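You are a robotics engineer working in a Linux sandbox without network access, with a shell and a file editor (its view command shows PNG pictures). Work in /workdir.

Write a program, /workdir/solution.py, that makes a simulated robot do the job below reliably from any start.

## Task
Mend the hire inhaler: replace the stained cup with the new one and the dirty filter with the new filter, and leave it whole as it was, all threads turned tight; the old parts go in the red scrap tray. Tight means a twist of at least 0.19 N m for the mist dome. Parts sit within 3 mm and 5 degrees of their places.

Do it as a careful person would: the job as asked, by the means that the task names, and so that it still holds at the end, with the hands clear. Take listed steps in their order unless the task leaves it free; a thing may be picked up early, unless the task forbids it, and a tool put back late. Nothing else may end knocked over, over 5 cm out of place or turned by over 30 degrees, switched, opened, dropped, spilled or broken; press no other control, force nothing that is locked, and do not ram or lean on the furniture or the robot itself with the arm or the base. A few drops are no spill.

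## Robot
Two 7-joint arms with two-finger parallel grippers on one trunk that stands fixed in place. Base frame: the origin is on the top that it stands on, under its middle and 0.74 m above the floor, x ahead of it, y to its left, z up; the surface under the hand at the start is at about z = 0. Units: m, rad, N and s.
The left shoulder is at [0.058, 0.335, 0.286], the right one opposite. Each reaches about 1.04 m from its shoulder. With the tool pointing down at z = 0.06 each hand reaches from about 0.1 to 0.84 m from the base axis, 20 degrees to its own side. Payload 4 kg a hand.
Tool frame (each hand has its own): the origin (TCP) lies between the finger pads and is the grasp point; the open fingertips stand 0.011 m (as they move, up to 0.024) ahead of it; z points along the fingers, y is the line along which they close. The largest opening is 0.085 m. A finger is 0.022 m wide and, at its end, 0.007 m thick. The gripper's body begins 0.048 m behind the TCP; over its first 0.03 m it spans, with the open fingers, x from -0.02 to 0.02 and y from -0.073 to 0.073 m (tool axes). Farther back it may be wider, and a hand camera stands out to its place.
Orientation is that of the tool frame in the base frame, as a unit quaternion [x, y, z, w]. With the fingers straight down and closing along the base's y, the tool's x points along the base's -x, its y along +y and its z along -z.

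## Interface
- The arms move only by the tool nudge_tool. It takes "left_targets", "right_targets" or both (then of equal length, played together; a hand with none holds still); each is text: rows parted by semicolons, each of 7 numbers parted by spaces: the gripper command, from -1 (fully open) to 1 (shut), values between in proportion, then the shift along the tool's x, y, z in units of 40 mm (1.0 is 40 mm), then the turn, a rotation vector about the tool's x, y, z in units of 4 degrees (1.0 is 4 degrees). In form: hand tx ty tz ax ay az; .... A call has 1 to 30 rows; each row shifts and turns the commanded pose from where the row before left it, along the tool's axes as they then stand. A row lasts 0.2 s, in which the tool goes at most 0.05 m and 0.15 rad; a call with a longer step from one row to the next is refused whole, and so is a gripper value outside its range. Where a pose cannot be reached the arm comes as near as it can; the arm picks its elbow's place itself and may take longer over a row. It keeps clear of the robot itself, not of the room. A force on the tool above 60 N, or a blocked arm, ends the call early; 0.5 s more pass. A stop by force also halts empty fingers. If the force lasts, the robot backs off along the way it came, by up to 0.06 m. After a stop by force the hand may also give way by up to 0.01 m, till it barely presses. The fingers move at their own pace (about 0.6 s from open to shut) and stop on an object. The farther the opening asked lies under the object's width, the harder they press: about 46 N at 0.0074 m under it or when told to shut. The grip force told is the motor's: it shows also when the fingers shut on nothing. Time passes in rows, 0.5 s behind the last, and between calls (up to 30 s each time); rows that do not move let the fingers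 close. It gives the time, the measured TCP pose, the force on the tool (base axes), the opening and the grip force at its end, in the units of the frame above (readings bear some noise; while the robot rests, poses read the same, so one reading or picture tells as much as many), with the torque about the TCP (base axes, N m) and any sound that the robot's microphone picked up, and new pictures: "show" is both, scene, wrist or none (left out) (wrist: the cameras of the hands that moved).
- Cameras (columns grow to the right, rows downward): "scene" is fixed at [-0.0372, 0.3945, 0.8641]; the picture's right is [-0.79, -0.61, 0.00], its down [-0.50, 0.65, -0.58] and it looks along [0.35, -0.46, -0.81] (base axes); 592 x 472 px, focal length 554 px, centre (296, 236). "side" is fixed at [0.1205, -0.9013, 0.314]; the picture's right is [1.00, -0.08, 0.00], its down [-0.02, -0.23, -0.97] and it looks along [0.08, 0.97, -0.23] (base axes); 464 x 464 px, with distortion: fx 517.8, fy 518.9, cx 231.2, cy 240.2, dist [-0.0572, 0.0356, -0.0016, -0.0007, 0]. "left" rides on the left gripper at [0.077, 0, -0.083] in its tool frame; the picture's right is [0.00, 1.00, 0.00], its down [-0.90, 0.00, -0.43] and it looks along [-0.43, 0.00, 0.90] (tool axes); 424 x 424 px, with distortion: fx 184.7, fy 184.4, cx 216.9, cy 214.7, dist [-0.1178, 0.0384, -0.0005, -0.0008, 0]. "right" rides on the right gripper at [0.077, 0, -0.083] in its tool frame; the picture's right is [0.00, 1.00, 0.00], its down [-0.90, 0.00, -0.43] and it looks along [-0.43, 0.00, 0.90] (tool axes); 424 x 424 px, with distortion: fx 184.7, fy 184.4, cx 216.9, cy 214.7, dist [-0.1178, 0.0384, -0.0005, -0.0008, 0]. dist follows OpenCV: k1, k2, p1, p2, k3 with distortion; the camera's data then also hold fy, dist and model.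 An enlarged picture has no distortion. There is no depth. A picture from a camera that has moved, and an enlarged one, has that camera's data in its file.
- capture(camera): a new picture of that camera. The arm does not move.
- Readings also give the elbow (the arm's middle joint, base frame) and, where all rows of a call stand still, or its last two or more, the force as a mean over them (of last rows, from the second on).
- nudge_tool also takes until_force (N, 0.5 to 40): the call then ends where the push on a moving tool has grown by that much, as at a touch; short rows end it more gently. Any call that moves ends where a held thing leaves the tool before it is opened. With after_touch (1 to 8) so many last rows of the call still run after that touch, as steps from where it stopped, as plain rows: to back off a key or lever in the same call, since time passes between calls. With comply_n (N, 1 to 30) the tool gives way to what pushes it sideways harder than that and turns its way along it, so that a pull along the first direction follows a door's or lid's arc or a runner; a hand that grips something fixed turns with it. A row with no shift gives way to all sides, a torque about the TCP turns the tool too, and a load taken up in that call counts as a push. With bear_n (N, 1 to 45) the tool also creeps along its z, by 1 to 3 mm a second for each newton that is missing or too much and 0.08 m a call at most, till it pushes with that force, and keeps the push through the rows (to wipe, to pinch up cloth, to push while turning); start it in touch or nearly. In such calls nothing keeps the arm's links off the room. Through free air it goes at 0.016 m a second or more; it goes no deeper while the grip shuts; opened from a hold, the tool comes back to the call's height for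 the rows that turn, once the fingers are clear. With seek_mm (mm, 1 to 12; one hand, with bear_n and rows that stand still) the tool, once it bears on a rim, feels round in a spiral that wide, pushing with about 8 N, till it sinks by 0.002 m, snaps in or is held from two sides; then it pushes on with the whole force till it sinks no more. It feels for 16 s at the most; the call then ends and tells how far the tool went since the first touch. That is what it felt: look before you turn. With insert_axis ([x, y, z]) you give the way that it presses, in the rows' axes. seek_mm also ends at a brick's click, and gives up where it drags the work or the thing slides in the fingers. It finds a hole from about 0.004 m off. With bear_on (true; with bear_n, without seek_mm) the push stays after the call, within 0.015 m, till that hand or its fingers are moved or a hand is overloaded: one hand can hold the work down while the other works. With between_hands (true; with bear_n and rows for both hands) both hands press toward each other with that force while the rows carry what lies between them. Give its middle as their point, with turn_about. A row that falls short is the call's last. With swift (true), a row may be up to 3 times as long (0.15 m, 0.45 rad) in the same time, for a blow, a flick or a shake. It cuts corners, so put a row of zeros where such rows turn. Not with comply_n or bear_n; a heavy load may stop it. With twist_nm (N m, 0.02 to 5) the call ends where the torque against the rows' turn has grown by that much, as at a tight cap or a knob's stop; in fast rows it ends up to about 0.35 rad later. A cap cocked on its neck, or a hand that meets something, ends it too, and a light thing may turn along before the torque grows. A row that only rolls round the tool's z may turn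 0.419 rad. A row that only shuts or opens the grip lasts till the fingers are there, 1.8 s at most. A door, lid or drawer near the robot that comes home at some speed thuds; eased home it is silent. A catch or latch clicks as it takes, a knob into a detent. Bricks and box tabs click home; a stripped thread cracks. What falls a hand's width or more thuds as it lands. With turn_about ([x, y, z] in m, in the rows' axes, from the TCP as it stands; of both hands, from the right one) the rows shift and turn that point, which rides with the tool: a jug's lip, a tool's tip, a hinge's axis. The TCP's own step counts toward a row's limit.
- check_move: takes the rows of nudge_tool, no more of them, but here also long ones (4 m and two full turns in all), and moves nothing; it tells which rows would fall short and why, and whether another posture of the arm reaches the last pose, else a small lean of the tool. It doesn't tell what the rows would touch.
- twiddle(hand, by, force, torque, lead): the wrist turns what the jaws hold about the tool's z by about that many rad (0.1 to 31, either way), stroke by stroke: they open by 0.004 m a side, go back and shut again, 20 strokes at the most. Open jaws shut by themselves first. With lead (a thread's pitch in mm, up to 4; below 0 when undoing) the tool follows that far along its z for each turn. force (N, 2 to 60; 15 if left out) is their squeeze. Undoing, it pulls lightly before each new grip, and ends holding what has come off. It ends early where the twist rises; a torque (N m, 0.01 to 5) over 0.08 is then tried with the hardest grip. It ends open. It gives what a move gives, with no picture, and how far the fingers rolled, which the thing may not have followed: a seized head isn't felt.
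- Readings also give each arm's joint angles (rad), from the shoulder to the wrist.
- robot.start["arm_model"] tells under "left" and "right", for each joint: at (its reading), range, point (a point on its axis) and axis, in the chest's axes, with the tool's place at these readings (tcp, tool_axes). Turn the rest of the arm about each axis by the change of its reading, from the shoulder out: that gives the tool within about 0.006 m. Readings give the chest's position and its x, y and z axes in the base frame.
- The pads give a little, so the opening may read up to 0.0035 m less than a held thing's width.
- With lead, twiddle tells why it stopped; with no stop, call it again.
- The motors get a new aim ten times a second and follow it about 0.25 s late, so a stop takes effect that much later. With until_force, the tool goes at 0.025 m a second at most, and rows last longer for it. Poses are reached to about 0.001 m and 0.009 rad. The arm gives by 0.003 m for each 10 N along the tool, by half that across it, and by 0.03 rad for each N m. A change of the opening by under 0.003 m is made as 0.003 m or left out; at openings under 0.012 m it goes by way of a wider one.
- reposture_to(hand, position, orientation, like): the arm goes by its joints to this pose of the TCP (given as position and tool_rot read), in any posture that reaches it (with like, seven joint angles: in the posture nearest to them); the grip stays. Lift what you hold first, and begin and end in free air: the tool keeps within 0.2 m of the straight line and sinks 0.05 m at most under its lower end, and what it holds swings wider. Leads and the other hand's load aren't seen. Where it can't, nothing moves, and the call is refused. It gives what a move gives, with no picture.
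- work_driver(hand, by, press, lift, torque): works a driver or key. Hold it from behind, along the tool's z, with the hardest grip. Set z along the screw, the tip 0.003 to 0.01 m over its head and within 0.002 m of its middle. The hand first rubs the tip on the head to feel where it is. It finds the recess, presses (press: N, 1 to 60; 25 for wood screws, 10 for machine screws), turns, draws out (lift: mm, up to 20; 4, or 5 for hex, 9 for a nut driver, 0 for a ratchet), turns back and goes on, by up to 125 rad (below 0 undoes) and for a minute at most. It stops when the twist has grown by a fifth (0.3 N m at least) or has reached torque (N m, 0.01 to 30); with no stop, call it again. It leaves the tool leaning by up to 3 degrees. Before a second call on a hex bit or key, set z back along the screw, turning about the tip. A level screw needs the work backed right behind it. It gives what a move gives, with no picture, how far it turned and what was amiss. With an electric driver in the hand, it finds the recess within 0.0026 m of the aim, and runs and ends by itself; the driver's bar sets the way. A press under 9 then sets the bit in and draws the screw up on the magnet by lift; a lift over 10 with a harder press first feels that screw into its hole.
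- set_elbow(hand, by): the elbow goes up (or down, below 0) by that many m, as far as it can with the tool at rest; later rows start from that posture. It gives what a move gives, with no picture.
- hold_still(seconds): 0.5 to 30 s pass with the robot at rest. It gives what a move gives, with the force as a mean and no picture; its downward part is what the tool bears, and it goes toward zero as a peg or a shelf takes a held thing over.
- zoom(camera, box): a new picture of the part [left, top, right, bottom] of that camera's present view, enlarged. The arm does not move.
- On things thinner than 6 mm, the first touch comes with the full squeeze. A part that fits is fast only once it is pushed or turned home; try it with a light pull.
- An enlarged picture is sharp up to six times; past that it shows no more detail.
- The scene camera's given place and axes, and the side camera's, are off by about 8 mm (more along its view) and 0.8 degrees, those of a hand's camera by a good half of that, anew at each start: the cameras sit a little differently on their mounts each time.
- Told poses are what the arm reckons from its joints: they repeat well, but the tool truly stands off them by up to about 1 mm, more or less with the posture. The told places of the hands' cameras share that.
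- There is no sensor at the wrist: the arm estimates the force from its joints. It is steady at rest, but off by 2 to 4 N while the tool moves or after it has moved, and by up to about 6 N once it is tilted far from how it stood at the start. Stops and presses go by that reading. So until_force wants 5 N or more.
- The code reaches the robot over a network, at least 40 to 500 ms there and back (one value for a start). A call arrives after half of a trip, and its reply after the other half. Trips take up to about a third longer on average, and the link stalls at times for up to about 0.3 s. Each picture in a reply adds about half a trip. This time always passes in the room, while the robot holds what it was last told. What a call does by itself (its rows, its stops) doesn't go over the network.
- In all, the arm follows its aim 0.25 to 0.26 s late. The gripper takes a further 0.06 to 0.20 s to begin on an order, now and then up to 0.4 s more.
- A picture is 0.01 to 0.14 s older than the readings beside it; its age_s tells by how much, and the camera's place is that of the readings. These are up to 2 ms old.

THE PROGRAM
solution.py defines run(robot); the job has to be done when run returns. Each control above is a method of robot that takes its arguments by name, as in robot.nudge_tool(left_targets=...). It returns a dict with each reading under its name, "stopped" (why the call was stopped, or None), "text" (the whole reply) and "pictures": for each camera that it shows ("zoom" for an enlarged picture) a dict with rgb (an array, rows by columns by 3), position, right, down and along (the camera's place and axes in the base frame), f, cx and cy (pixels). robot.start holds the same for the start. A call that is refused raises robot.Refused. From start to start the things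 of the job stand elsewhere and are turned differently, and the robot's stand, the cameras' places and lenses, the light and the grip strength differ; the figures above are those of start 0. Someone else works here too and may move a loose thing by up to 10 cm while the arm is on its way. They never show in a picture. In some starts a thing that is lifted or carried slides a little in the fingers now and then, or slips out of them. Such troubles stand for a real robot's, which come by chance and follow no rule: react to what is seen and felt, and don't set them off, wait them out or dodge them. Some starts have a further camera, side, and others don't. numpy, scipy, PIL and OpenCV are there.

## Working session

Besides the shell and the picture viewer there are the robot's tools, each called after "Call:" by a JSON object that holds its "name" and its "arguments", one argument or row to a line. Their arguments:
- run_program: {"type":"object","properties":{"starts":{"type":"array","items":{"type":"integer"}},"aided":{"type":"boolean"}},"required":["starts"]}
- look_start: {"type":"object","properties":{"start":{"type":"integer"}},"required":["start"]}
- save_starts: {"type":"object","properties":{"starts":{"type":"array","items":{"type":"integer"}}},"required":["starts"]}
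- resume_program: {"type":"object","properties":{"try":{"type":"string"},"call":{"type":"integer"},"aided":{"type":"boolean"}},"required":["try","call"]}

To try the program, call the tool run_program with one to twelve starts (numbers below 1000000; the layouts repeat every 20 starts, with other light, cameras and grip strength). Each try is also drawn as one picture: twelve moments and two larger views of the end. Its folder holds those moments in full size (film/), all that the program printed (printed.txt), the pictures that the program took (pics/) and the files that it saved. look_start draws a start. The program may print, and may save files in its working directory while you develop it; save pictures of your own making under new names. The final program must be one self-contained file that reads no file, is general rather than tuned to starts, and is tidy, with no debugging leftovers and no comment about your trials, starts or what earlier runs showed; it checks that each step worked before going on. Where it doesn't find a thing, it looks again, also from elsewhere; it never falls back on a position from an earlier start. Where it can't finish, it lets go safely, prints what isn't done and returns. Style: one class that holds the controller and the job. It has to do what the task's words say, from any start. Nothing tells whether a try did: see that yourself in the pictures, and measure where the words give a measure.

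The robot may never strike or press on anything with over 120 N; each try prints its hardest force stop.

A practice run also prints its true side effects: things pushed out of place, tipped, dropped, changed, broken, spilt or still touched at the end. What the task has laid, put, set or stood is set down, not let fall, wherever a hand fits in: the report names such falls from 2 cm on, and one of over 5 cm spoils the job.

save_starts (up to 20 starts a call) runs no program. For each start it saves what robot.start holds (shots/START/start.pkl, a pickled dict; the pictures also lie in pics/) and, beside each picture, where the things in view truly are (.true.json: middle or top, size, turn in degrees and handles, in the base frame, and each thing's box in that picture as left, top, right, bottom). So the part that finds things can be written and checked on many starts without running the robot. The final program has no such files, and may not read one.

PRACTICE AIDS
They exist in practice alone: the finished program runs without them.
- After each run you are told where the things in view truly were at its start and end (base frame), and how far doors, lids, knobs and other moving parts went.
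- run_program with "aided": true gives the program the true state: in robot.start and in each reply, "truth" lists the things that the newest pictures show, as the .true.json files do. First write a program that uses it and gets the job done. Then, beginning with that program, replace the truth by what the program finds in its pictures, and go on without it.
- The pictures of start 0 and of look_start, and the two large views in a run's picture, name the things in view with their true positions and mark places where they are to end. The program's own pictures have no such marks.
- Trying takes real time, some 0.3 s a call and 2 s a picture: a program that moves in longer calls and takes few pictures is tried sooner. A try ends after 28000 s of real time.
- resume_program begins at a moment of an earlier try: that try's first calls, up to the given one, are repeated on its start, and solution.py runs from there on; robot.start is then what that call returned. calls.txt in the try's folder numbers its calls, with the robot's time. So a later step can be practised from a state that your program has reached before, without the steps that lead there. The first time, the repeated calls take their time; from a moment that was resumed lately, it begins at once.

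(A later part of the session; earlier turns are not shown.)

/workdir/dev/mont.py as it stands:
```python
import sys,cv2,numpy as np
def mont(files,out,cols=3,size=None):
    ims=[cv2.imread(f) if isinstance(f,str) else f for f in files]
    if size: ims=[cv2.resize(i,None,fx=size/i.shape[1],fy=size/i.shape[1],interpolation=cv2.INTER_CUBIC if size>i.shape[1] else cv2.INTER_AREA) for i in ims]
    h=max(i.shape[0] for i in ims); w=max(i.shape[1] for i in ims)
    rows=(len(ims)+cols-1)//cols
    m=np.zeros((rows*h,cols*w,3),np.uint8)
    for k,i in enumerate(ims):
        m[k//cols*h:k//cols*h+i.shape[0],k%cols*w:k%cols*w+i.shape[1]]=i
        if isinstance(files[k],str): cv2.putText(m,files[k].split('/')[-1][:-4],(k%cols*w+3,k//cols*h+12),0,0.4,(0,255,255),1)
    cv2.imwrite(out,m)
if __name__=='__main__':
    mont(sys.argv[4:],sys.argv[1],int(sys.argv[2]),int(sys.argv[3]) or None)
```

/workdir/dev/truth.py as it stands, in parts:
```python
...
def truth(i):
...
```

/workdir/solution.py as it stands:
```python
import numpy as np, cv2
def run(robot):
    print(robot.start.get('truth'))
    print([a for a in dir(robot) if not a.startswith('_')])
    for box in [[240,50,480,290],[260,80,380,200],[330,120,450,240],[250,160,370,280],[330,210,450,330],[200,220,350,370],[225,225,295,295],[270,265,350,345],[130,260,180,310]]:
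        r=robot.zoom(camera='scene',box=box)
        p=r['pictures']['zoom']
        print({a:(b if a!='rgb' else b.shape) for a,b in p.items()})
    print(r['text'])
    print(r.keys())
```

View /workdir/pics/m1.png

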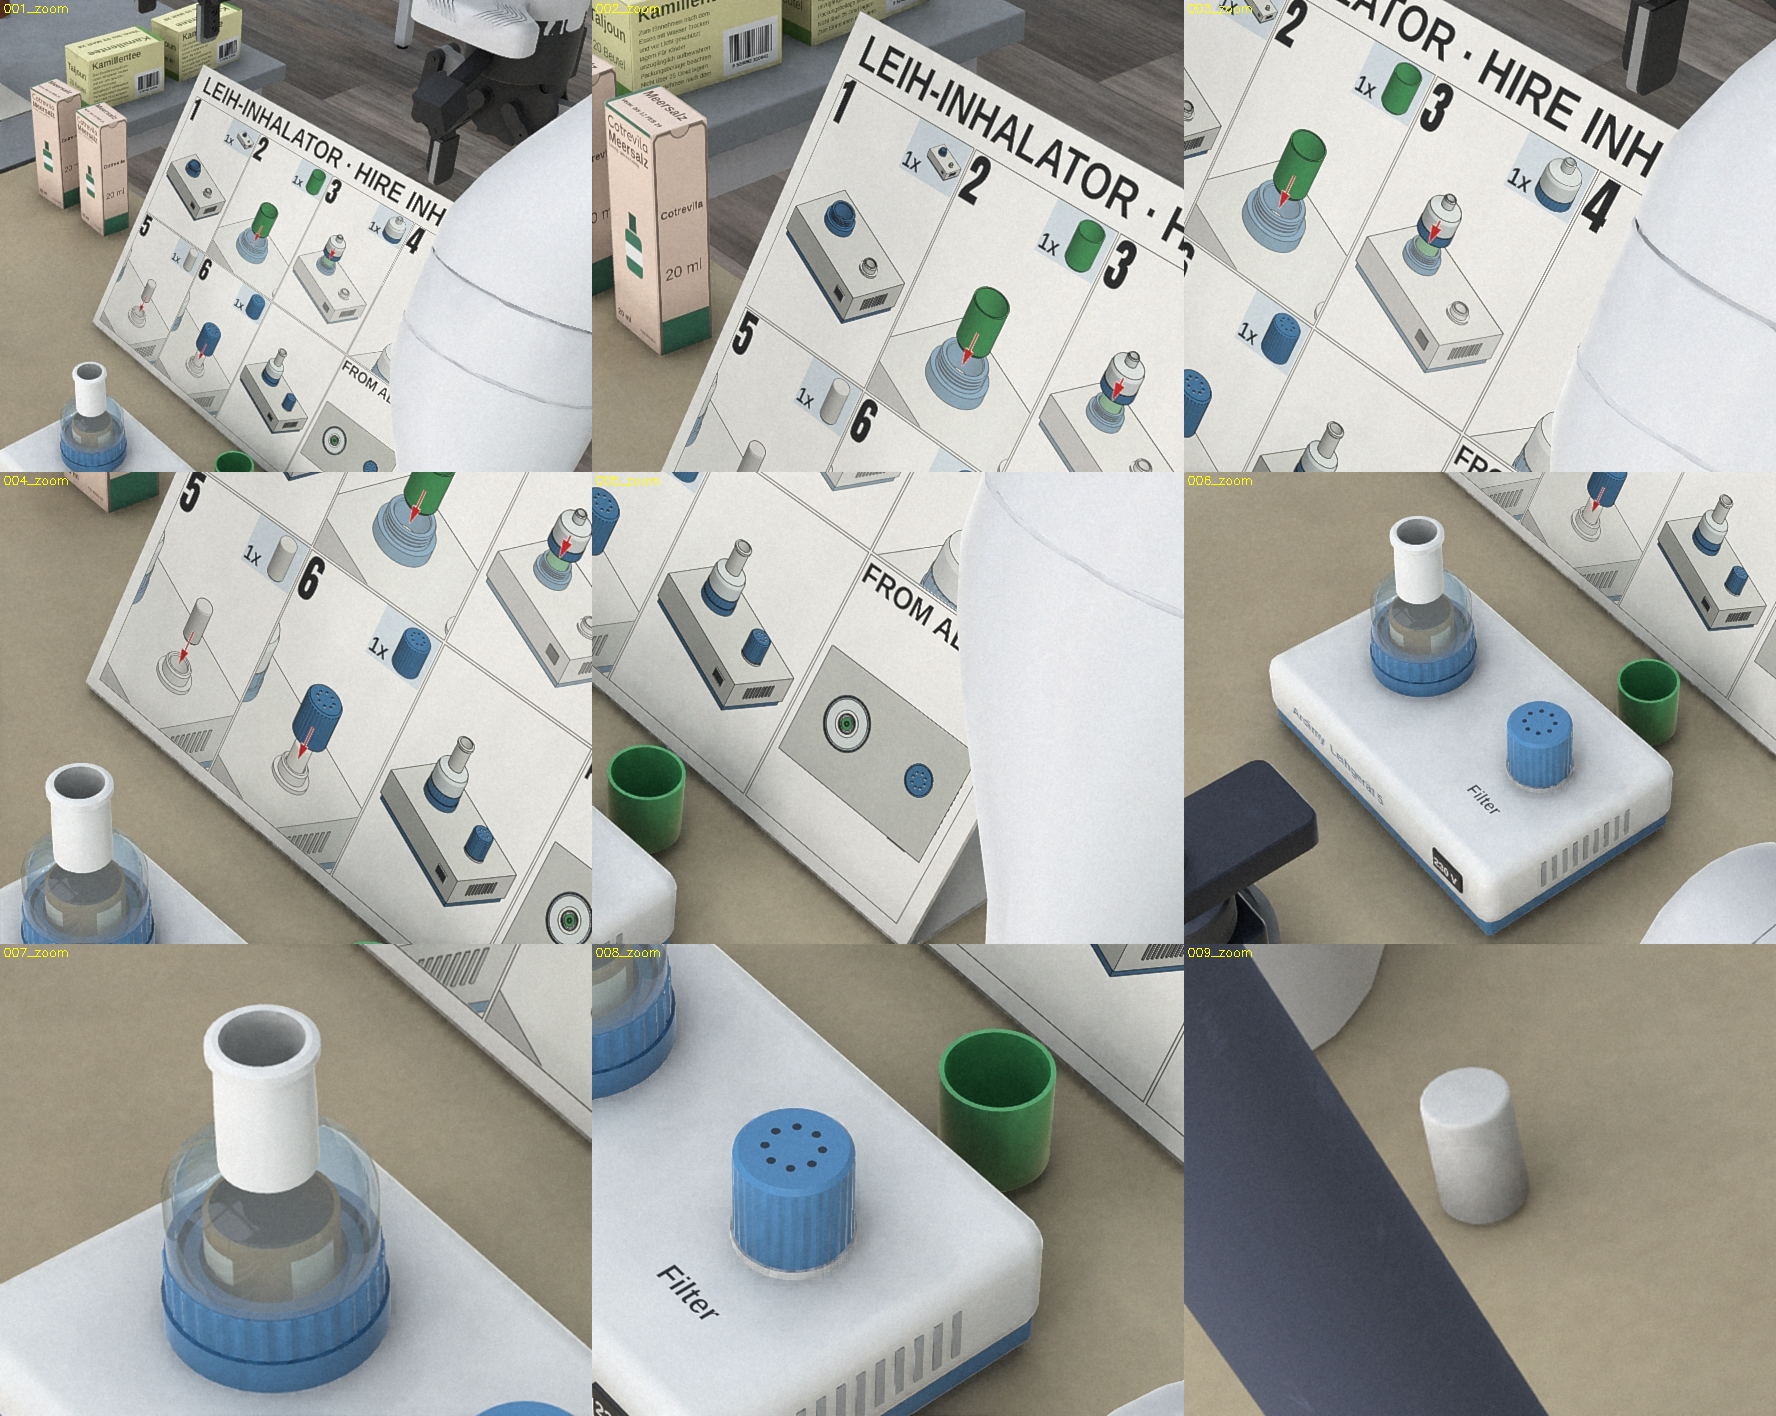

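View /workdir/pics/scenes6.png

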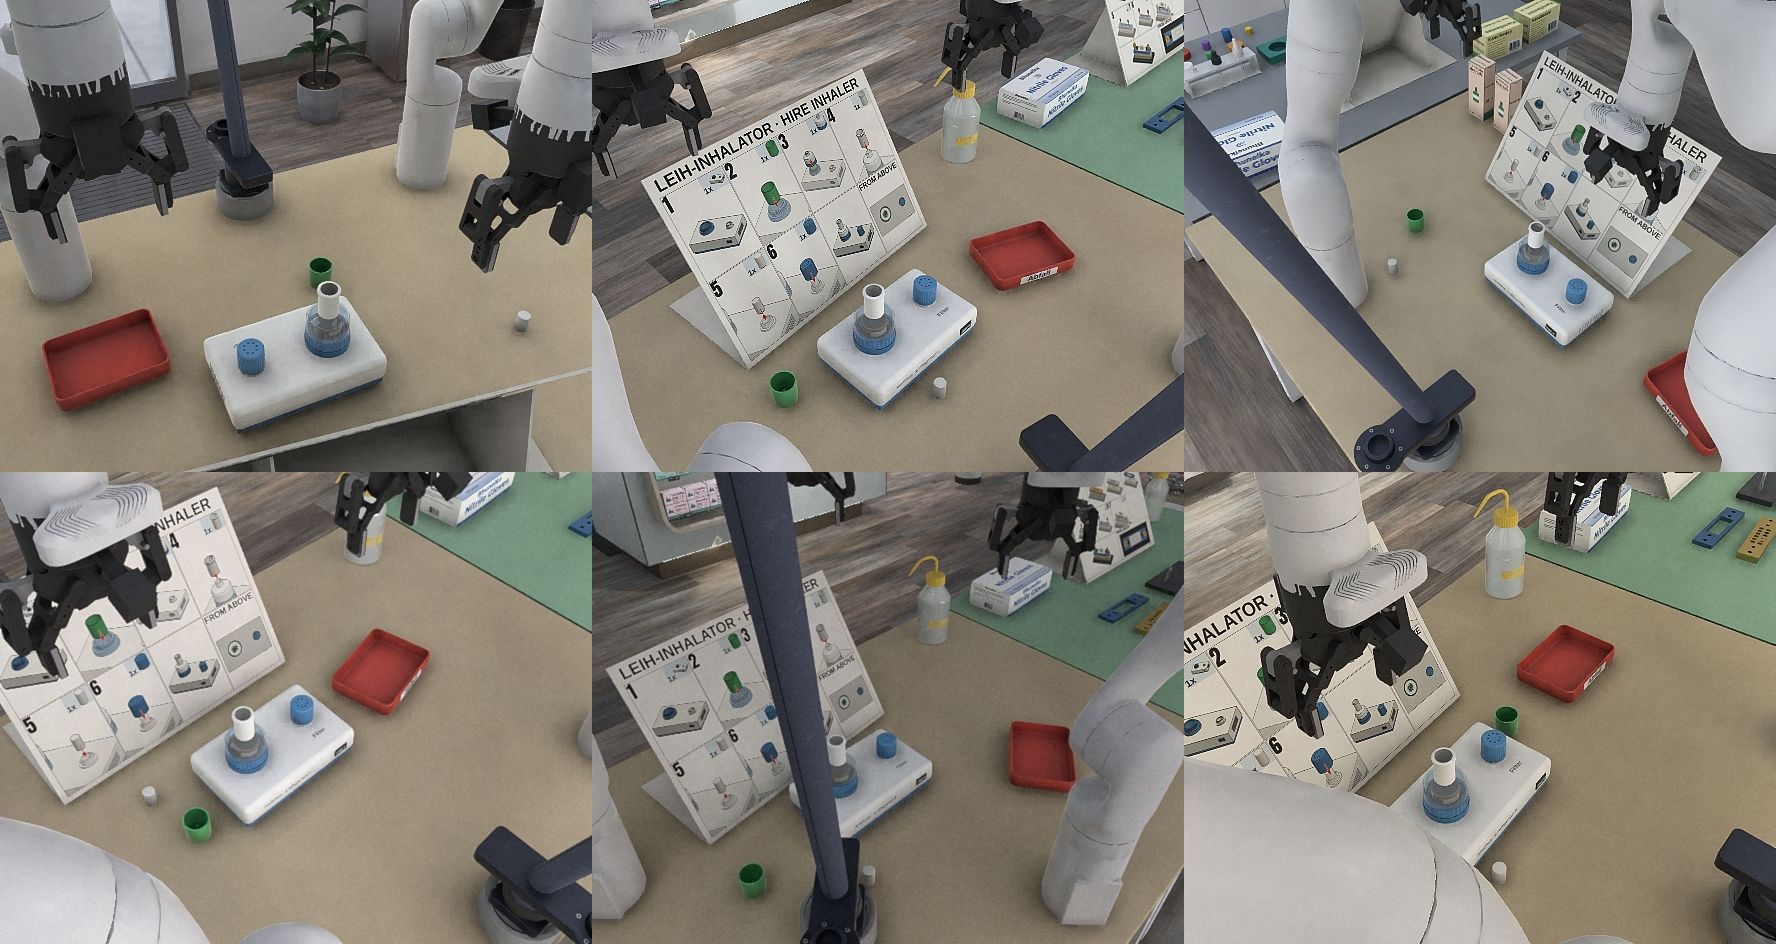

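View /workdir/pics/scenes12.png

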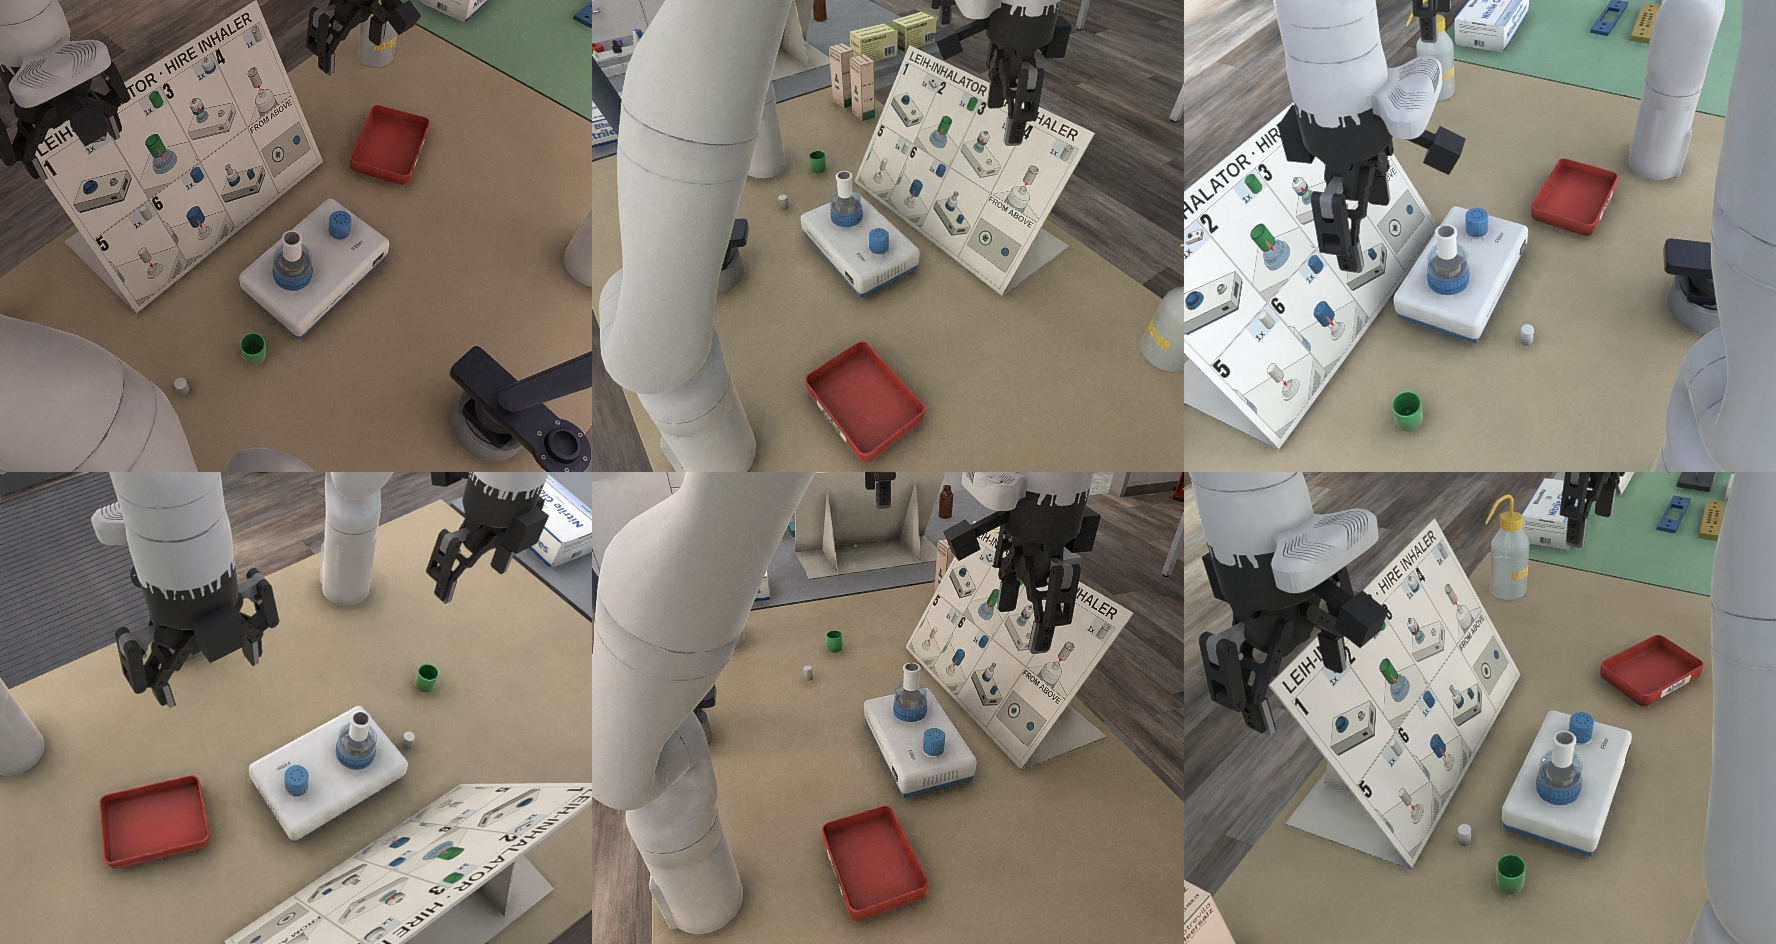

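```bash
cd /workdir; cat > dev/base.py <<'E'
import numpy as np, cv2, pickle
from scipy.spatial.transform import Rotation as Rot
np.set_printoptions(precision=4,suppress=True,linewidth=200)
def down(yaw):
    # yaw: direction of tool x (camera side) in base frame
    c,s=np.cos(yaw),np.sin(yaw)
    return np.array([[c,s,0],[s,-c,0],[0,0,-1.0]])
class B:
    def __init__(s,robot):
        s.r=robot; s.s=dict(robot.start); s.truth={}
        s.g={h:(1.0 if s.s[h+'_gripper_force']>5 else 1-2*min(s.s[h+'_opening'],0.085)/0.085) for h in('left','right')} if 'left_opening' in s.s else None
        s.up(robot.start)
        if s.g is None:
            s.up(robot.hold_still(seconds=0.5))
            s.g={h:(1.0 if s.s[h+'_gripper_force']>5 else 1-2*min(s.s[h+'_opening'],0.085)/0.085) for h in('left','right')}
    def up(s,r):
        s.s.update(r); s.last=r
        for t in r.get('truth') or []: s.truth[t['name']]=t
        return r
    def p(s,h): return np.array(s.s[h+'_position'])
    def R(s,h): return Rot.from_quat(s.s[h+'_tool_rot']).as_matrix()
    def log(s,h,tag=''):
        R=s.R(h)
        extra=[l for l in s.last['text'].split('\n') if not l.startswith(('t:','left_','right_','chest'))]
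        print(f"{tag:14s} t={s.s['t']:.1f} {h[0]} p={s.p(h)} yaw={np.degrees(np.arctan2(R[1,0],R[0,0])):.1f} z={R[:2,2]} F={s.s[h+'_ft_force']} T={s.s[h+'_torque']} o={s.s[h+'_opening']} gf={s.s[h+'_gripper_force']} q={s.s[h+'_joint angles']} stop={s.last['stopped']} {extra}")
    def rows(s,h,p,R,v=0.04,w=0.14,n=None):
        p0,R0=s.p(h),s.R(h)
        if R is None: R=R0
        rv=Rot.from_matrix(R0.T@R).as_rotvec()
        n=n or int(max(1,np.ceil(np.linalg.norm(p-p0)/v),np.ceil(np.linalg.norm(rv)/w)))
        out=[]
        for k in range(n):
            Rk=R0@Rot.from_rotvec(rv*k/n).as_matrix()
            out.append([s.g[h],*(Rk.T@(p-p0)/n/0.04),*(np.degrees(rv/n)/4)])
        return out
    def send(s,h,rows,tag='',**k):
        for i in range(0,len(rows),30):
            s.up(s.r.nudge_tool(**{h+'_targets':';'.join(' '.join(f'{x:.5f}' for x in r) for r in rows[i:i+30])},**k))
            s.log(h,tag)
            if s.last['stopped']: break
        return s.last
    def go(s,h,p,R=None,v=0.04,w=0.14,tag='go',**k):
        return s.send(h,s.rows(h,np.array(p,float),R,v,w),tag,**k)
    def grip(s,h,o,**k):
        s.g[h]=1-2*o/0.085
        return s.send(h,[[s.g[h],0,0,0,0,0,0]]*2,'grip',**k)
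    def proj(s,cam,P):
        d=np.array(P)-cam['position']; z=d@cam['along']
        return cam['cx']+cam['f']*(d@cam['right'])/z, cam['cy']+cam['f']*(d@cam['down'])/z
    def zoomat(s,c,P,half):
        if not hasattr(s,'cams'): s.cams={}
        if c in('left','right') or c not in s.cams:
            s.cams[c]=s.up(s.r.capture(camera=c))['pictures'][c]
        u,v=s.proj(s.cams[c],P)
        return s.up(s.r.zoom(camera=c,box=[int(u-half),int(v-half),int(u+half),int(v+half)]))
    def tr(s,*names):
        for n in names:
            t=s.truth.get(n); print('   truth',n,t and (t['centre'],t['yaw'],t['tilt'],t['foot_top_z'],t['size']))
E
cat > dev/exp.py <<'E'
def run(robot):
    b=B(robot); h='left'
    D=np.array(b.truth['mist dome']['centre'][:2]); C=np.array(b.truth['filter cap']['centre'][:2])
    b.go('right',[0.35,-0.3,0.33])
    b.go(h,[*b.p(h)[:2],0.33])
    b.go(h,[*D,0.33],down(np.pi))
    b.go(h,[*D,0.18],down(np.pi))
    b.zoomat(h,[*D,0.1],70)
    b.go(h,[*D,0.102],down(np.pi),v=0.02,until_force=6)
    b.go(h,[*D,0.102],down(np.pi))
    b.zoomat(h,[*D,0.1],120)
    b.grip(h,0.0)
    b.zoomat(h,[*D,0.1],120)
    b.zoomat('side',[*D,0.11],45)
    b.zoomat('scene',[*D,0.11],60)
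    for k in range(6):
        b.send(h,[[1,0,0,0,0,0,-1.0]]*(1 if k<3 else 4),'turn',show='scene')
        b.tr('mist dome','hire inhaler','mouthpiece')
E
cat dev/base.py dev/exp.py > solution.py
```

```text
(no output)
```

Call:
{"name": "run_program", "arguments": {
  "starts": [7],
  "aided": true
}}

```text
start 7: the program ran to its end; ended at 29 s after 23 calls; force stops 0; side effects: hi dome is still touched; picture: runs/003_start7/film.png
truly, at the start (base frame, m): new cup middle [0.322, 0.211, 0.019], turned 177.0 degrees; new filter middle [0.219, 0.026, 0.014], turned -50.0 degrees; mist dome middle [0.314, 0.074, 0.09], turned -75.0 degrees; mouthpiece middle [0.314, 0.074, 0.126], turned -75.0 degrees; filter cap middle [0.341, -0.028, 0.071], turned -75.0 degrees; stained cup middle [0.314, 0.074, 0.071], turned -75.0 degrees; red scrap tray top [0.37, -0.248, 0.004], turned -98.0 degrees; scrap tray middle [0.37, -0.248, 0.014], turned -98.0 degrees; wash bottle middle [0.697, -0.338, 0.105], turned -100.0 degrees; leaflet middle [0.55, 0.07, 0.133], turned -71.0 degrees; sea salt spray box middle [0.49, 0.503, 0.075], turned -79.0 degrees; sea salt spray box middle [0.463, 0.584, 0.075], turned -72.0 degrees; hire inhaler middle [0.32, 0.029, 0.037], turned -75.0 degrees
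truly, at the end (base frame, m): new cup middle [0.322, 0.211, 0.019], turned 177.0 degrees; new filter middle [0.219, 0.026, 0.014], turned -50.0 degrees; mist dome middle [0.314, 0.074, 0.091], turned -15.0 degrees; mouthpiece middle [0.314, 0.074, 0.127], turned -15.0 degrees; filter cap middle [0.341, -0.028, 0.071], turned -75.0 degrees; stained cup middle [0.314, 0.074, 0.071], turned -75.0 degrees; red scrap tray top [0.37, -0.248, 0.004], turned -98.0 degrees; hire inhaler middle [0.32, 0.029, 0.037], turned -75.0 degrees; leaflet middle [0.55, 0.07, 0.133], turned -71.0 degrees; scrap tray middle [0.37, -0.248, 0.014], turned -98.0 degrees; wash bottle middle [0.697, -0.338, 0.105], turned -100.0 degrees
 0.864, 1.414] stop=None ["left joints allow a turn about the tool's z of: [2.094, -6.283]"]
   truth mist dome ([0.314, 0.074, 0.09], -68.0, 0, [0.062, 0.118], [0.057, 0.057, 0.056])
   truth hire inhaler ([0.32, 0.029, 0.037], -75.0, 0, [0.0, 0.074], [0.21, 0.13, 0.074])
   truth mouthpiece ([0.314, 0.074, 0.126], -68.0, 0, [0.106, 0.146], [0.029, 0.029, 0.04])
turn           t=23.3 l p=[0.314  0.0738 0.1023] yaw=-168.4 z=[0. 0.] F=[-0.3, 0.2, 0.1] T=[0.05, -0.13, -0.01] o=0.0552 gf=39.6 q=[0.094, 0.686, -1.018, 2.061, 0.796, 0.852, 1.356] stop=None ["left joints allow a turn about the tool's z of: [2.094, -6.283]"]
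   truth mist dome ([0.314, 0.074, 0.09], -63.0, 0, [0.062, 0.118], [0.057, 0.057, 0.056])
   truth hire inhaler ([0.32, 0.029, 0.037], -75.0, 0, [0.0, 0.074], [0.21, 0.13, 0.074])
   truth mouthpiece ([0.314, 0.074, 0.126], -63.0, 0, [0.106, 0.146], [0.029, 0.029, 0.04])
turn           t=25.2 l p=[0.314  0.0739 0.1024] yaw=-152.1 z=[ 0.0005 -0.0019] F=[0.6, -0.4, 0.8] T=[-0.02, 0.15, 0.03] o=0.0552 gf=39.6 q=[0.133, 0.646, -0.942, 2.063, 0.737, 0.81, 1.131] stop=None ["left joints allow a turn about the tool's z of: [2.443, -6.109]"]
   truth mist dome ([0.314, 0.074, 0.09], -47.0, 0, [0.062, 0.118], [0.057, 0.057, 0.056])
   truth hire inhaler ([0.32, 0.029, 0.037], -75.0, 0, [0.0, 0.074], [0.21, 0.13, 0.074])
   truth mouthpiece ([0.314, 0.074, 0.126], -47.0, 0, [0.106, 0.146], [0.029, 0.029, 0.04])
turn           t=27.0 l p=[0.314  0.0739 0.1025] yaw=-136.0 z=[0. 0.] F=[-1.8, 1.6, 1.2] T=[0.0, 0.15, -0.08] o=0.0552 gf=40.0 q=[0.175, 0.609, -0.867, 2.063, 0.674, 0.775, 0.913] stop=None ["left joints allow a turn about the tool's z of: [2.618, -5.76]"]
   truth mist dome ([0.314, 0.074, 0.09], -31.0, 0, [0.062, 0.119], [0.057, 0.057, 0.056])
   truth hire inhaler ([0.32, 0.029, 0.037], -75.0, 0, [0.0, 0.074], [0.21, 0.13, 0.074])
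   truth mouthpiece ([0.314, 0.074, 0.127], -31.0, 0, [0.107, 0.147], [0.029, 0.029, 0.04])
turn           t=28.9 l p=[0.3139 0.074  0.1026] yaw=-120.3 z=[0. 0.] F=[-2.5, 2.0, 3.4] T=[-0.06, 0.2, 0.05] o=0.0552 gf=39.9 q=[0.222, 0.578, -0.791, 2.065, 0.611, 0.745, 0.7] stop=None ["left joints allow a turn about the tool's z of: [2.967, -5.585]"]
   truth mist dome ([0.314, 0.074, 0.091], -15.0, 0, [0.063, 0.119], [0.057, 0.057, 0.056])
   truth hire inhaler ([0.32, 0.029, 0.037], -75.0, 0, [0.0, 0.074], [0.21, 0.13, 0.074])
   truth mouthpiece ([0.314, 0.074, 0.127], -15.0, 0, [0.107, 0.147], [0.029, 0.029, 0.04])
```

```bash
cd /workdir; head -16 runs/003_start7/printed.txt; ls runs/003_start7/pics/*.png;  python3 dev/mont.py pics/m1.png 3 0 runs/003_start7/pics/*zoom*.png
```

```text
go             t=2.3 r p=[ 0.3499 -0.2999  0.329 ] yaw=180.0 z=[0.002 0.   ] F=[1.5, 0.7, 0.2] T=[-0.19, 0.31, 0.22] o=0.0851 gf=0.1 q=[-1.543, 0.091, -1.705, 1.799, 0.093, 1.353, 2.958] stop=None ["right joints allow a turn about the tool's z of: [6.109, -1.396]"]
go             t=3.4 l p=[0.4704 0.272  0.3302] yaw=180.0 z=[-0.002  0.   ] F=[0.3, -0.6, 0.6] T=[0.05, 0.04, 0.04] o=0.0851 gf=0.0 q=[-0.672, 0.661, -1.504, 1.463, 0.661, 1.616, 2.36] stop=None ["left joints allow a turn about the tool's z of: [1.047, -6.109]"]
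go             t=5.7 l p=[0.3136 0.0734 0.3296] yaw=180.0 z=[0.    0.002] F=[0.5, 1.0, 0.7] T=[-0.03, 0.14, 0.05] o=0.0851 gf=0.2 q=[-0.195, 0.449, -1.449, 1.623, 0.45, 1.473, 1.854] stop=None ["left joints allow a turn about the tool's z of: [1.745, -5.236]"]
go             t=7.4 l p=[0.3143 0.0742 0.18  ] yaw=-180.0 z=[-0.002  0.002] F=[0.9, 0.4, 0.0] T=[-0.14, 0.17, 0.04] o=0.0851 gf=0.0 q=[-0.047, 0.6, -1.232, 1.946, 0.651, 1.075, 1.674] stop=None ["left joints allow a turn about the tool's z of: [2.094, -5.585]"]
go             t=12.4 l p=[0.3145 0.0736 0.1022] yaw=-180.0 z=[ 0.006 -0.004] F=[0.4, 0.1, -0.3] T=[0.01, 0.03, 0.09] o=0.0851 gf=0.0 q=[0.07, 0.712, -1.068, 2.065, 0.843, 0.878, 1.511] stop=None ["left joints allow a turn about the tool's z of: [1.92, -6.283]"]
go             t=13.4 l p=[0.3149 0.0736 0.1026] yaw=180.0 z=[-0.002  0.   ] F=[0.6, 0.4, -0.6] T=[0.06, -0.03, 0.11] o=0.0851 gf=0.1 q=[0.068, 0.717, -1.07, 2.056, 0.836, 0.888, 1.52] stop=None ["left joints allow a turn about the tool's z of: [1.92, -6.283]"]
grip           t=16.6 l p=[0.314  0.0737 0.1022] yaw=180.0 z=[ 0.    -0.002] F=[0.6, 0.0, 0.5] T=[-0.04, 0.23, 0.05] o=0.0552 gf=40.2 q=[0.07, 0.716, -1.07, 2.059, 0.838, 0.885, 1.517] stop=None ["left joints allow a turn about the tool's z of: [1.92, -6.283]"]
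turn           t=20.9 l p=[0.314  0.0737 0.1022] yaw=-176.6 z=[ 0.0001 -0.002 ] F=[-0.2, -1.7, 0.3] T=[-0.05, 0.09, -0.26] o=0.0552 gf=39.7 q=[0.077, 0.707, -1.054, 2.059, 0.826, 0.874, 1.468] stop=None ["left joints allow a turn about the tool's z of: [1.92, -6.283]"]
   truth mist dome ([0.314, 0.074, 0.09], -72.0, 0, [0.062, 0.118], [0.057, 0.057, 0.056])
   truth hire inhaler ([0.32, 0.029, 0.037], -75.0, 0, [0.0, 0.074], [0.21, 0.13, 0.074])
   truth mouthpiece ([0.314, 0.074, 0.126], -72.0, 0, [0.106, 0.146], [0.029, 0.029, 0.04])
turn           t=22.1 l p=[0.314  0.0738 0.1022] yaw=-172.5 z=[ 0.0001 -0.002 ] F=[-0.1, -0.1, 0.1] T=[-0.14, 0.25, -0.17] o=0.0552 gf=39.8 q=[0.084, 0.696, -1.037, 2.061, 0.812, 0.864, 1.414] stop=None ["left joints allow a turn about the tool's z of: [2.094, -6.283]"]
   truth mist dome ([0.314, 0.074, 0.09], -68.0, 0, [0.062, 0.118], [0.057, 0.057, 0.056])
   truth hire inhaler ([0.32, 0.029, 0.037], -75.0, 0, [0.0, 0.074], [0.21, 0.13, 0.074])
   truth mouthpiece ([0.314, 0.074, 0.126], -68.0, 0, [0.106, 0.146], [0.029, 0.029, 0.04])
turn           t=23.3 l p=[0.314  0.0738 0.1023] yaw=-168.4 z=[0. 0.] F=[-0.3, 0.2, 0.1] T=[0.05, -0.13, -0.01] o=0.0552 gf=39.6 q=[0.094, 0.686, -1.018, 2.061, 0.796, 0.852, 1.356] stop=None ["left joints allow a turn about the tool's z of: [2.094, -6.283]"]
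runs/003_start7/pics/000_left.png
runs/003_start7/pics/000_right.png
runs/003_start7/pics/000_scene.png
runs/003_start7/pics/000_side.png
runs/003_start7/pics/006_left.png
runs/003_start7/pics/007_zoom.png
runs/003_start7/pics/011_left.png
runs/003_start7/pics/012_zoom.png
runs/003_start7/pics/014_left.png
runs/003_start7/pics/015_zoom.png
runs/003_start7/pics/017_side.png
runs/003_start7/pics/018_zoom.png
runs/003_start7/pics/019_scene.png
runs/003_start7/pics/020_zoom.png
runs/003_start7/pics/021_scene.png
runs/003_start7/pics/022_scene.png
runs/003_start7/pics/023_scene.png
runs/003_start7/pics/024_scene.png
runs/003_start7/pics/025_scene.png
runs/003_start7/pics/026_scene.png
```

View /workdir/pics/m1.png

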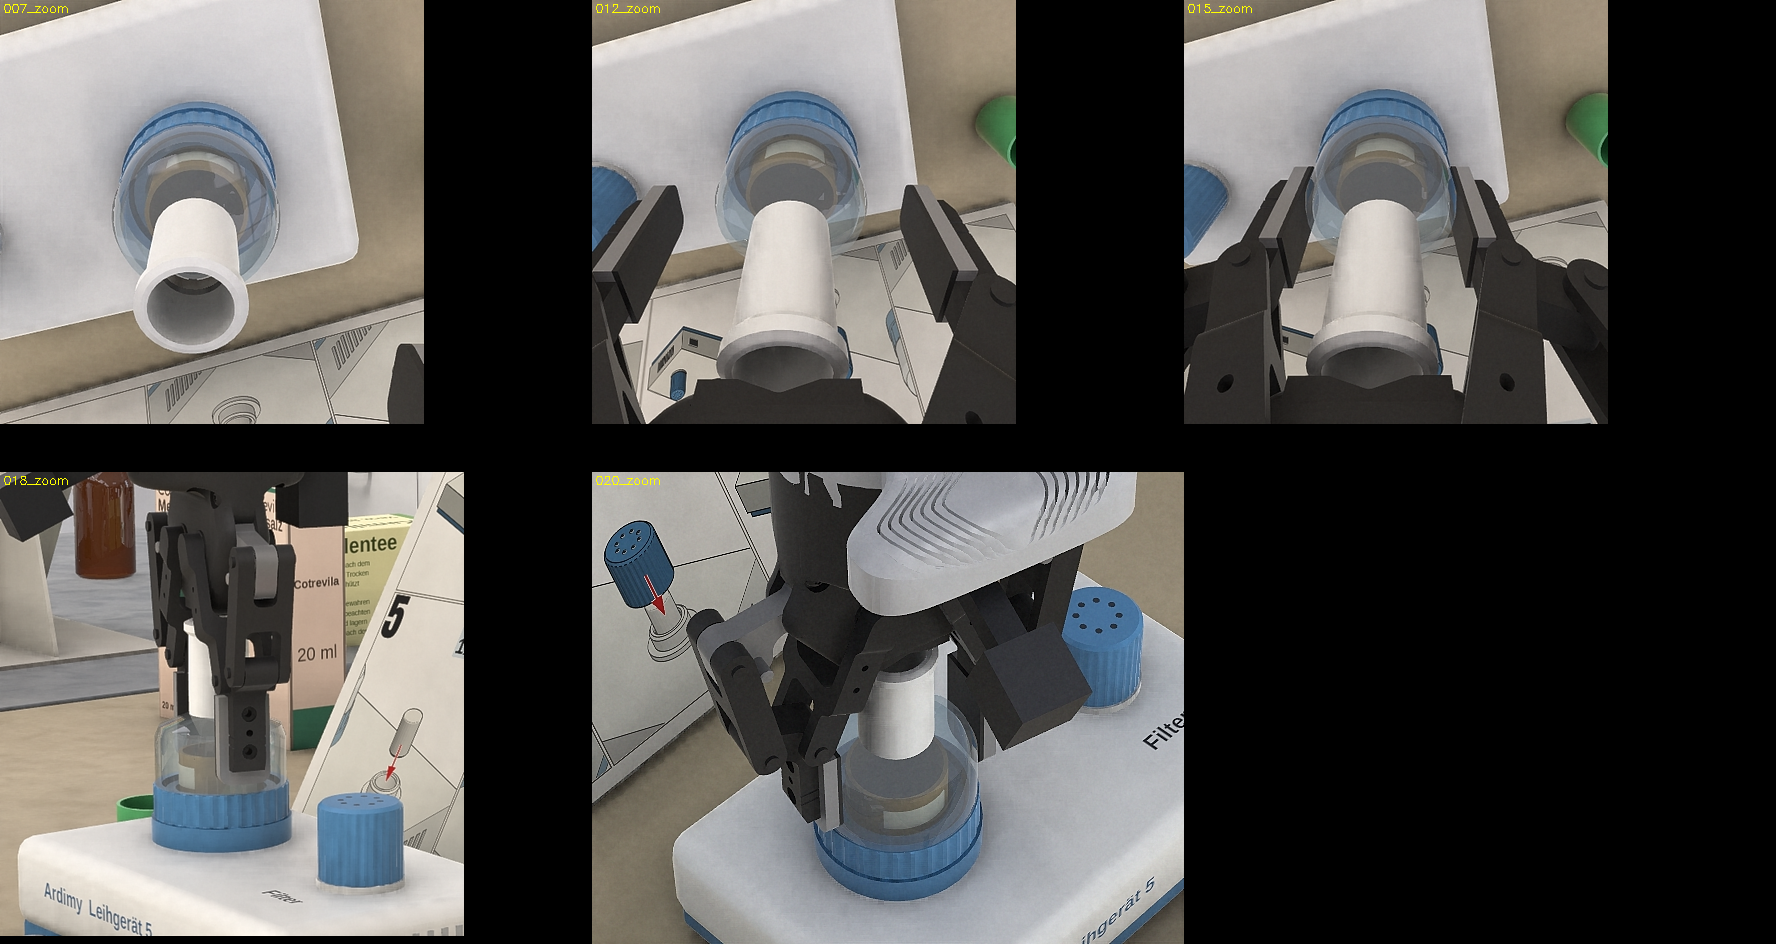

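```bash
cd /workdir; cat > dev/exp.py <<'E'
def run(robot):
    b=B(robot); h='left'
    b.up(robot.capture(camera='scene'))
    D=np.array(b.truth['mist dome']['centre'][:2]); C=np.array(b.truth['filter cap']['centre'][:2])
    for k in range(8):
        b.up(robot.twiddle(hand=h,by=-3.0,force=30,lead=-3)); b.log(h,'twiddle')
        b.up(robot.capture(camera='scene'))
        b.tr('mist dome','hire inhaler')
        if b.s[h+'_gripper_force']>5: break
    b.g[h]=1
    b.go(h,[*D,0.16],v=0.01,until_force=10,show='both')
    b.tr('mist dome','hire inhaler')
    b.zoomat(h,[*D,0.1],100)
    b.zoomat('side',[*D,0.1],35)
    b.zoomat('scene',[*D,0.08],40)
E
cat dev/base.py dev/exp.py > solution.py
```

```text
(no output)
```

Call:
{"name": "resume_program", "arguments": {
  "try": "003_start7",
  "call": 23,
  "aided": true
}}

```text
start 7: the program ran to its end; ended at 91 s after 14 calls; force stops 0; side effects: hi dome is still touched; picture: runs/004_start7/film.png
truly, at the start (base frame, m): new cup middle [0.322, 0.211, 0.019], turned 177.0 degrees; new filter middle [0.219, 0.026, 0.014], turned -50.0 degrees; mist dome middle [0.314, 0.074, 0.09], turned -75.0 degrees; mouthpiece middle [0.314, 0.074, 0.126], turned -75.0 degrees; filter cap middle [0.341, -0.028, 0.071], turned -75.0 degrees; stained cup middle [0.314, 0.074, 0.071], turned -75.0 degrees; red scrap tray top [0.37, -0.248, 0.004], turned -98.0 degrees; scrap tray middle [0.37, -0.248, 0.014], turned -98.0 degrees; wash bottle middle [0.697, -0.338, 0.105], turned -100.0 degrees; leaflet middle [0.55, 0.07, 0.133], turned -71.0 degrees; sea salt spray box middle [0.49, 0.503, 0.075], turned -79.0 degrees; sea salt spray box middle [0.463, 0.584, 0.075], turned -72.0 degrees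; hire inhaler middle [0.32, 0.029, 0.037], turned -75.0 degrees
truly, at the end (base frame, m): new cup middle [0.322, 0.211, 0.019], turned 177.0 degrees; new filter middle [0.219, 0.026, 0.014], turned -50.0 degrees; mist dome middle [0.314, 0.074, 0.148], turned 140.0 degrees; mouthpiece middle [0.314, 0.074, 0.184], turned 140.0 degrees; filter cap middle [0.341, -0.028, 0.071], turned -75.0 degrees; stained cup middle [0.314, 0.074, 0.071], turned -75.0 degrees; red scrap tray top [0.37, -0.248, 0.004], turned -98.0 degrees; hire inhaler middle [0.32, 0.029, 0.037], turned -75.0 degrees; leaflet middle [0.55, 0.07, 0.133], turned -71.0 degrees; scrap tray middle [0.37, -0.248, 0.014], turned -98.0 degrees; wash bottle middle [0.697, -0.338, 0.105], turned -100.0 degrees
twiddle        t=41.2 l p=[0.3135 0.0732 0.104 ] yaw=51.8 z=[-0.0009  0.0018] F=[0.2, 1.4, -0.2] T=[-0.38, -0.01, -0.02] o=0.0692 gf=0.0 q=[0.838, 0.431, 0.066, 2.082, -0.047, 0.63, -1.646] stop=None ['fingers rolled: -3.002', 'strokes: 2']
   truth mist dome ([0.314, 0.074, 0.092], 157.0, 0, [0.064, 0.12], [0.057, 0.057, 0.056])
   truth hire inhaler ([0.32, 0.029, 0.037], -75.0, 0, [0.0, 0.074], [0.21, 0.13, 0.074])
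twiddle        t=65.4 l p=[0.3137 0.0734 0.1056] yaw=103.6 z=[-0.0012 -0.0016] F=[0.0, 0.5, 0.6] T=[-0.22, 0.22, -0.04] o=0.0692 gf=0.1 q=[1.386, 0.527, 0.829, 2.101, -0.576, 0.754, -1.997] stop=None ['fingers rolled: -3.002', 'strokes: 3']
   truth mist dome ([0.314, 0.074, 0.093], -32.0, 0, [0.065, 0.121], [0.057, 0.057, 0.056])
   truth hire inhaler ([0.32, 0.029, 0.037], -75.0, 0, [0.0, 0.074], [0.21, 0.13, 0.074])
twiddle        t=83.9 l p=[0.3135 0.0741 0.1121] yaw=155.4 z=[ 0.0035 -0.0028] F=[0.5, 1.2, -1.6] T=[-0.24, 0.26, -0.05] o=0.0552 gf=39.5 q=[1.522, 0.59, 1.049, 2.103, -0.702, 0.846, -2.761] stop=it has come off its thread and is still held ['fingers rolled: -3.002', 'strokes: 2', 'stopped: it has come off its thread and is still held']
   truth mist dome ([0.314, 0.074, 0.099], 140.0, 0, [0.071, 0.127], [0.057, 0.057, 0.056])
   truth hire inhaler ([0.32, 0.029, 0.037], -75.0, 0, [0.0, 0.074], [0.21, 0.13, 0.074])
go             t=87.2 l p=[0.3143 0.0743 0.1608] yaw=155.4 z=[ 0.0035 -0.0028] F=[-0.1, 0.7, -1.1] T=[-0.1, 0.08, -0.05] o=0.0552 gf=38.9 q=[1.628, 0.52, 1.19, 2.039, -0.593, 0.979, -2.843] stop=None ["left joints allow a turn about the tool's z of: [6.283, -0.873]"]
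   truth mist dome ([0.314, 0.074, 0.148], 140.0, 0, [0.12, 0.176], [0.057, 0.057, 0.056])
   truth hire inhaler ([0.32, 0.029, 0.037], -75.0, 0, [0.0, 0.074], [0.21, 0.13, 0.074])
```

```bash
cd /workdir; cat runs/004_start7/calls.txt | tail -16; python3 dev/mont.py pics/m1.png 3 0 runs/004_start7/pics/*zoom*.png
```

```text
22 27.0 s nudge_tool
23 28.9 s nudge_tool
24 29.4 s capture
25 41.2 s twiddle
26 41.5 s capture
27 65.4 s twiddle
28 65.7 s capture
29 83.9 s twiddle
30 84.3 s capture
31 87.2 s nudge_tool
32 87.9 s capture
33 88.5 s zoom
34 89.0 s capture
35 89.5 s zoom
36 90.1 s capture
37 90.6 s zoom
```

View /workdir/pics/m1.png

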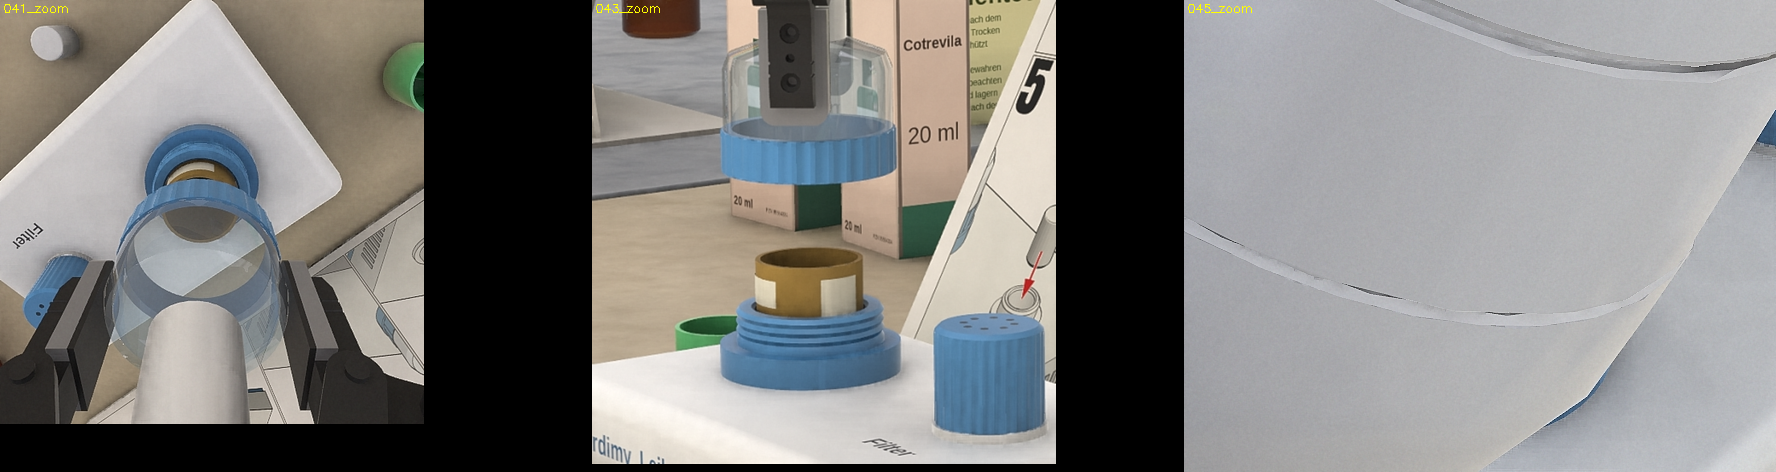

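```bash
cd /workdir; cat > dev/exp.py <<'E'
def run(robot):
    b=B(robot); h='left'
    b.up(robot.capture(camera='side'))
    D=np.array([0.314,0.074]); C=np.array([0.341,-0.028])
    S=[0.2,0.17]
    b.go(h,[*S,0.16],down(np.pi))
    b.go(h,[*S,0.05])
    b.go(h,[*S,0.035],v=0.002,until_force=5)
    b.grip(h,0.085,show='wrist'); b.tr('mist dome')
    b.go(h,[*S,0.17])
    b.go(h,[*D,0.17])
    b.go(h,[*D,0.125])
    b.zoomat(h,[*D,0.08],55)
    b.go(h,[*D,0.100])
    b.grip(h,0.034); 
    b.zoomat(h,[*D,0.08],70)
    b.zoomat('side',[*D,0.08],30)
    b.go(h,[*D,0.11],v=0.002)
    b.go(h,[*D,0.14],v=0.01,show='wrist'); b.tr('stained cup','hire inhaler')
    S=[0.3,0.31]
    b.go(h,[*S,0.14])
    b.go(h,[*S,0.055])
    b.go(h,[*S,0.04],v=0.002,until_force=5)
    b.grip(h,0.085,show='wrist'); b.tr('stained cup')
    b.go(h,[*S,0.15])
    b.go(h,[*D,0.15])
    b.go(h,[*D,0.12])
    b.zoomat(h,[*D,0.07],55)
    b.go(h,[D[0]+0.077,D[1],0.12])
    b.zoomat(h,[*D,0.07],55)
    b.go(h,[*C,0.13])
    b.zoomat(h,[*C,0.07],50)
    b.go(h,[*C,0.083])
    b.grip(h,0.0)
    b.zoomat('side',[*C,0.07],30)
    for k in range(4):
        b.send(h,[[1,0,0,0,0,0,-1.0]],'turn',show='wrist')
        b.tr('filter cap','hire inhaler')
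    for k in range(10):
        b.send(h,[[1,0,0,-0.001/0.04,0,0,0]],'pull',show='wrist')
        b.tr('filter cap','hire inhaler')
        if abs(b.s[h+'_ft_force'][2])>20: break
E
cat dev/base.py dev/exp.py > solution.py
cat > dev/pr.sh <<'E'
#!/bin/bash
sed -e "s/\[\"[a-z]* joints allow a turn about the tool's z of: /allow /" "$@"
E
chmod +x dev/pr.sh
```

```text
(no output)
```

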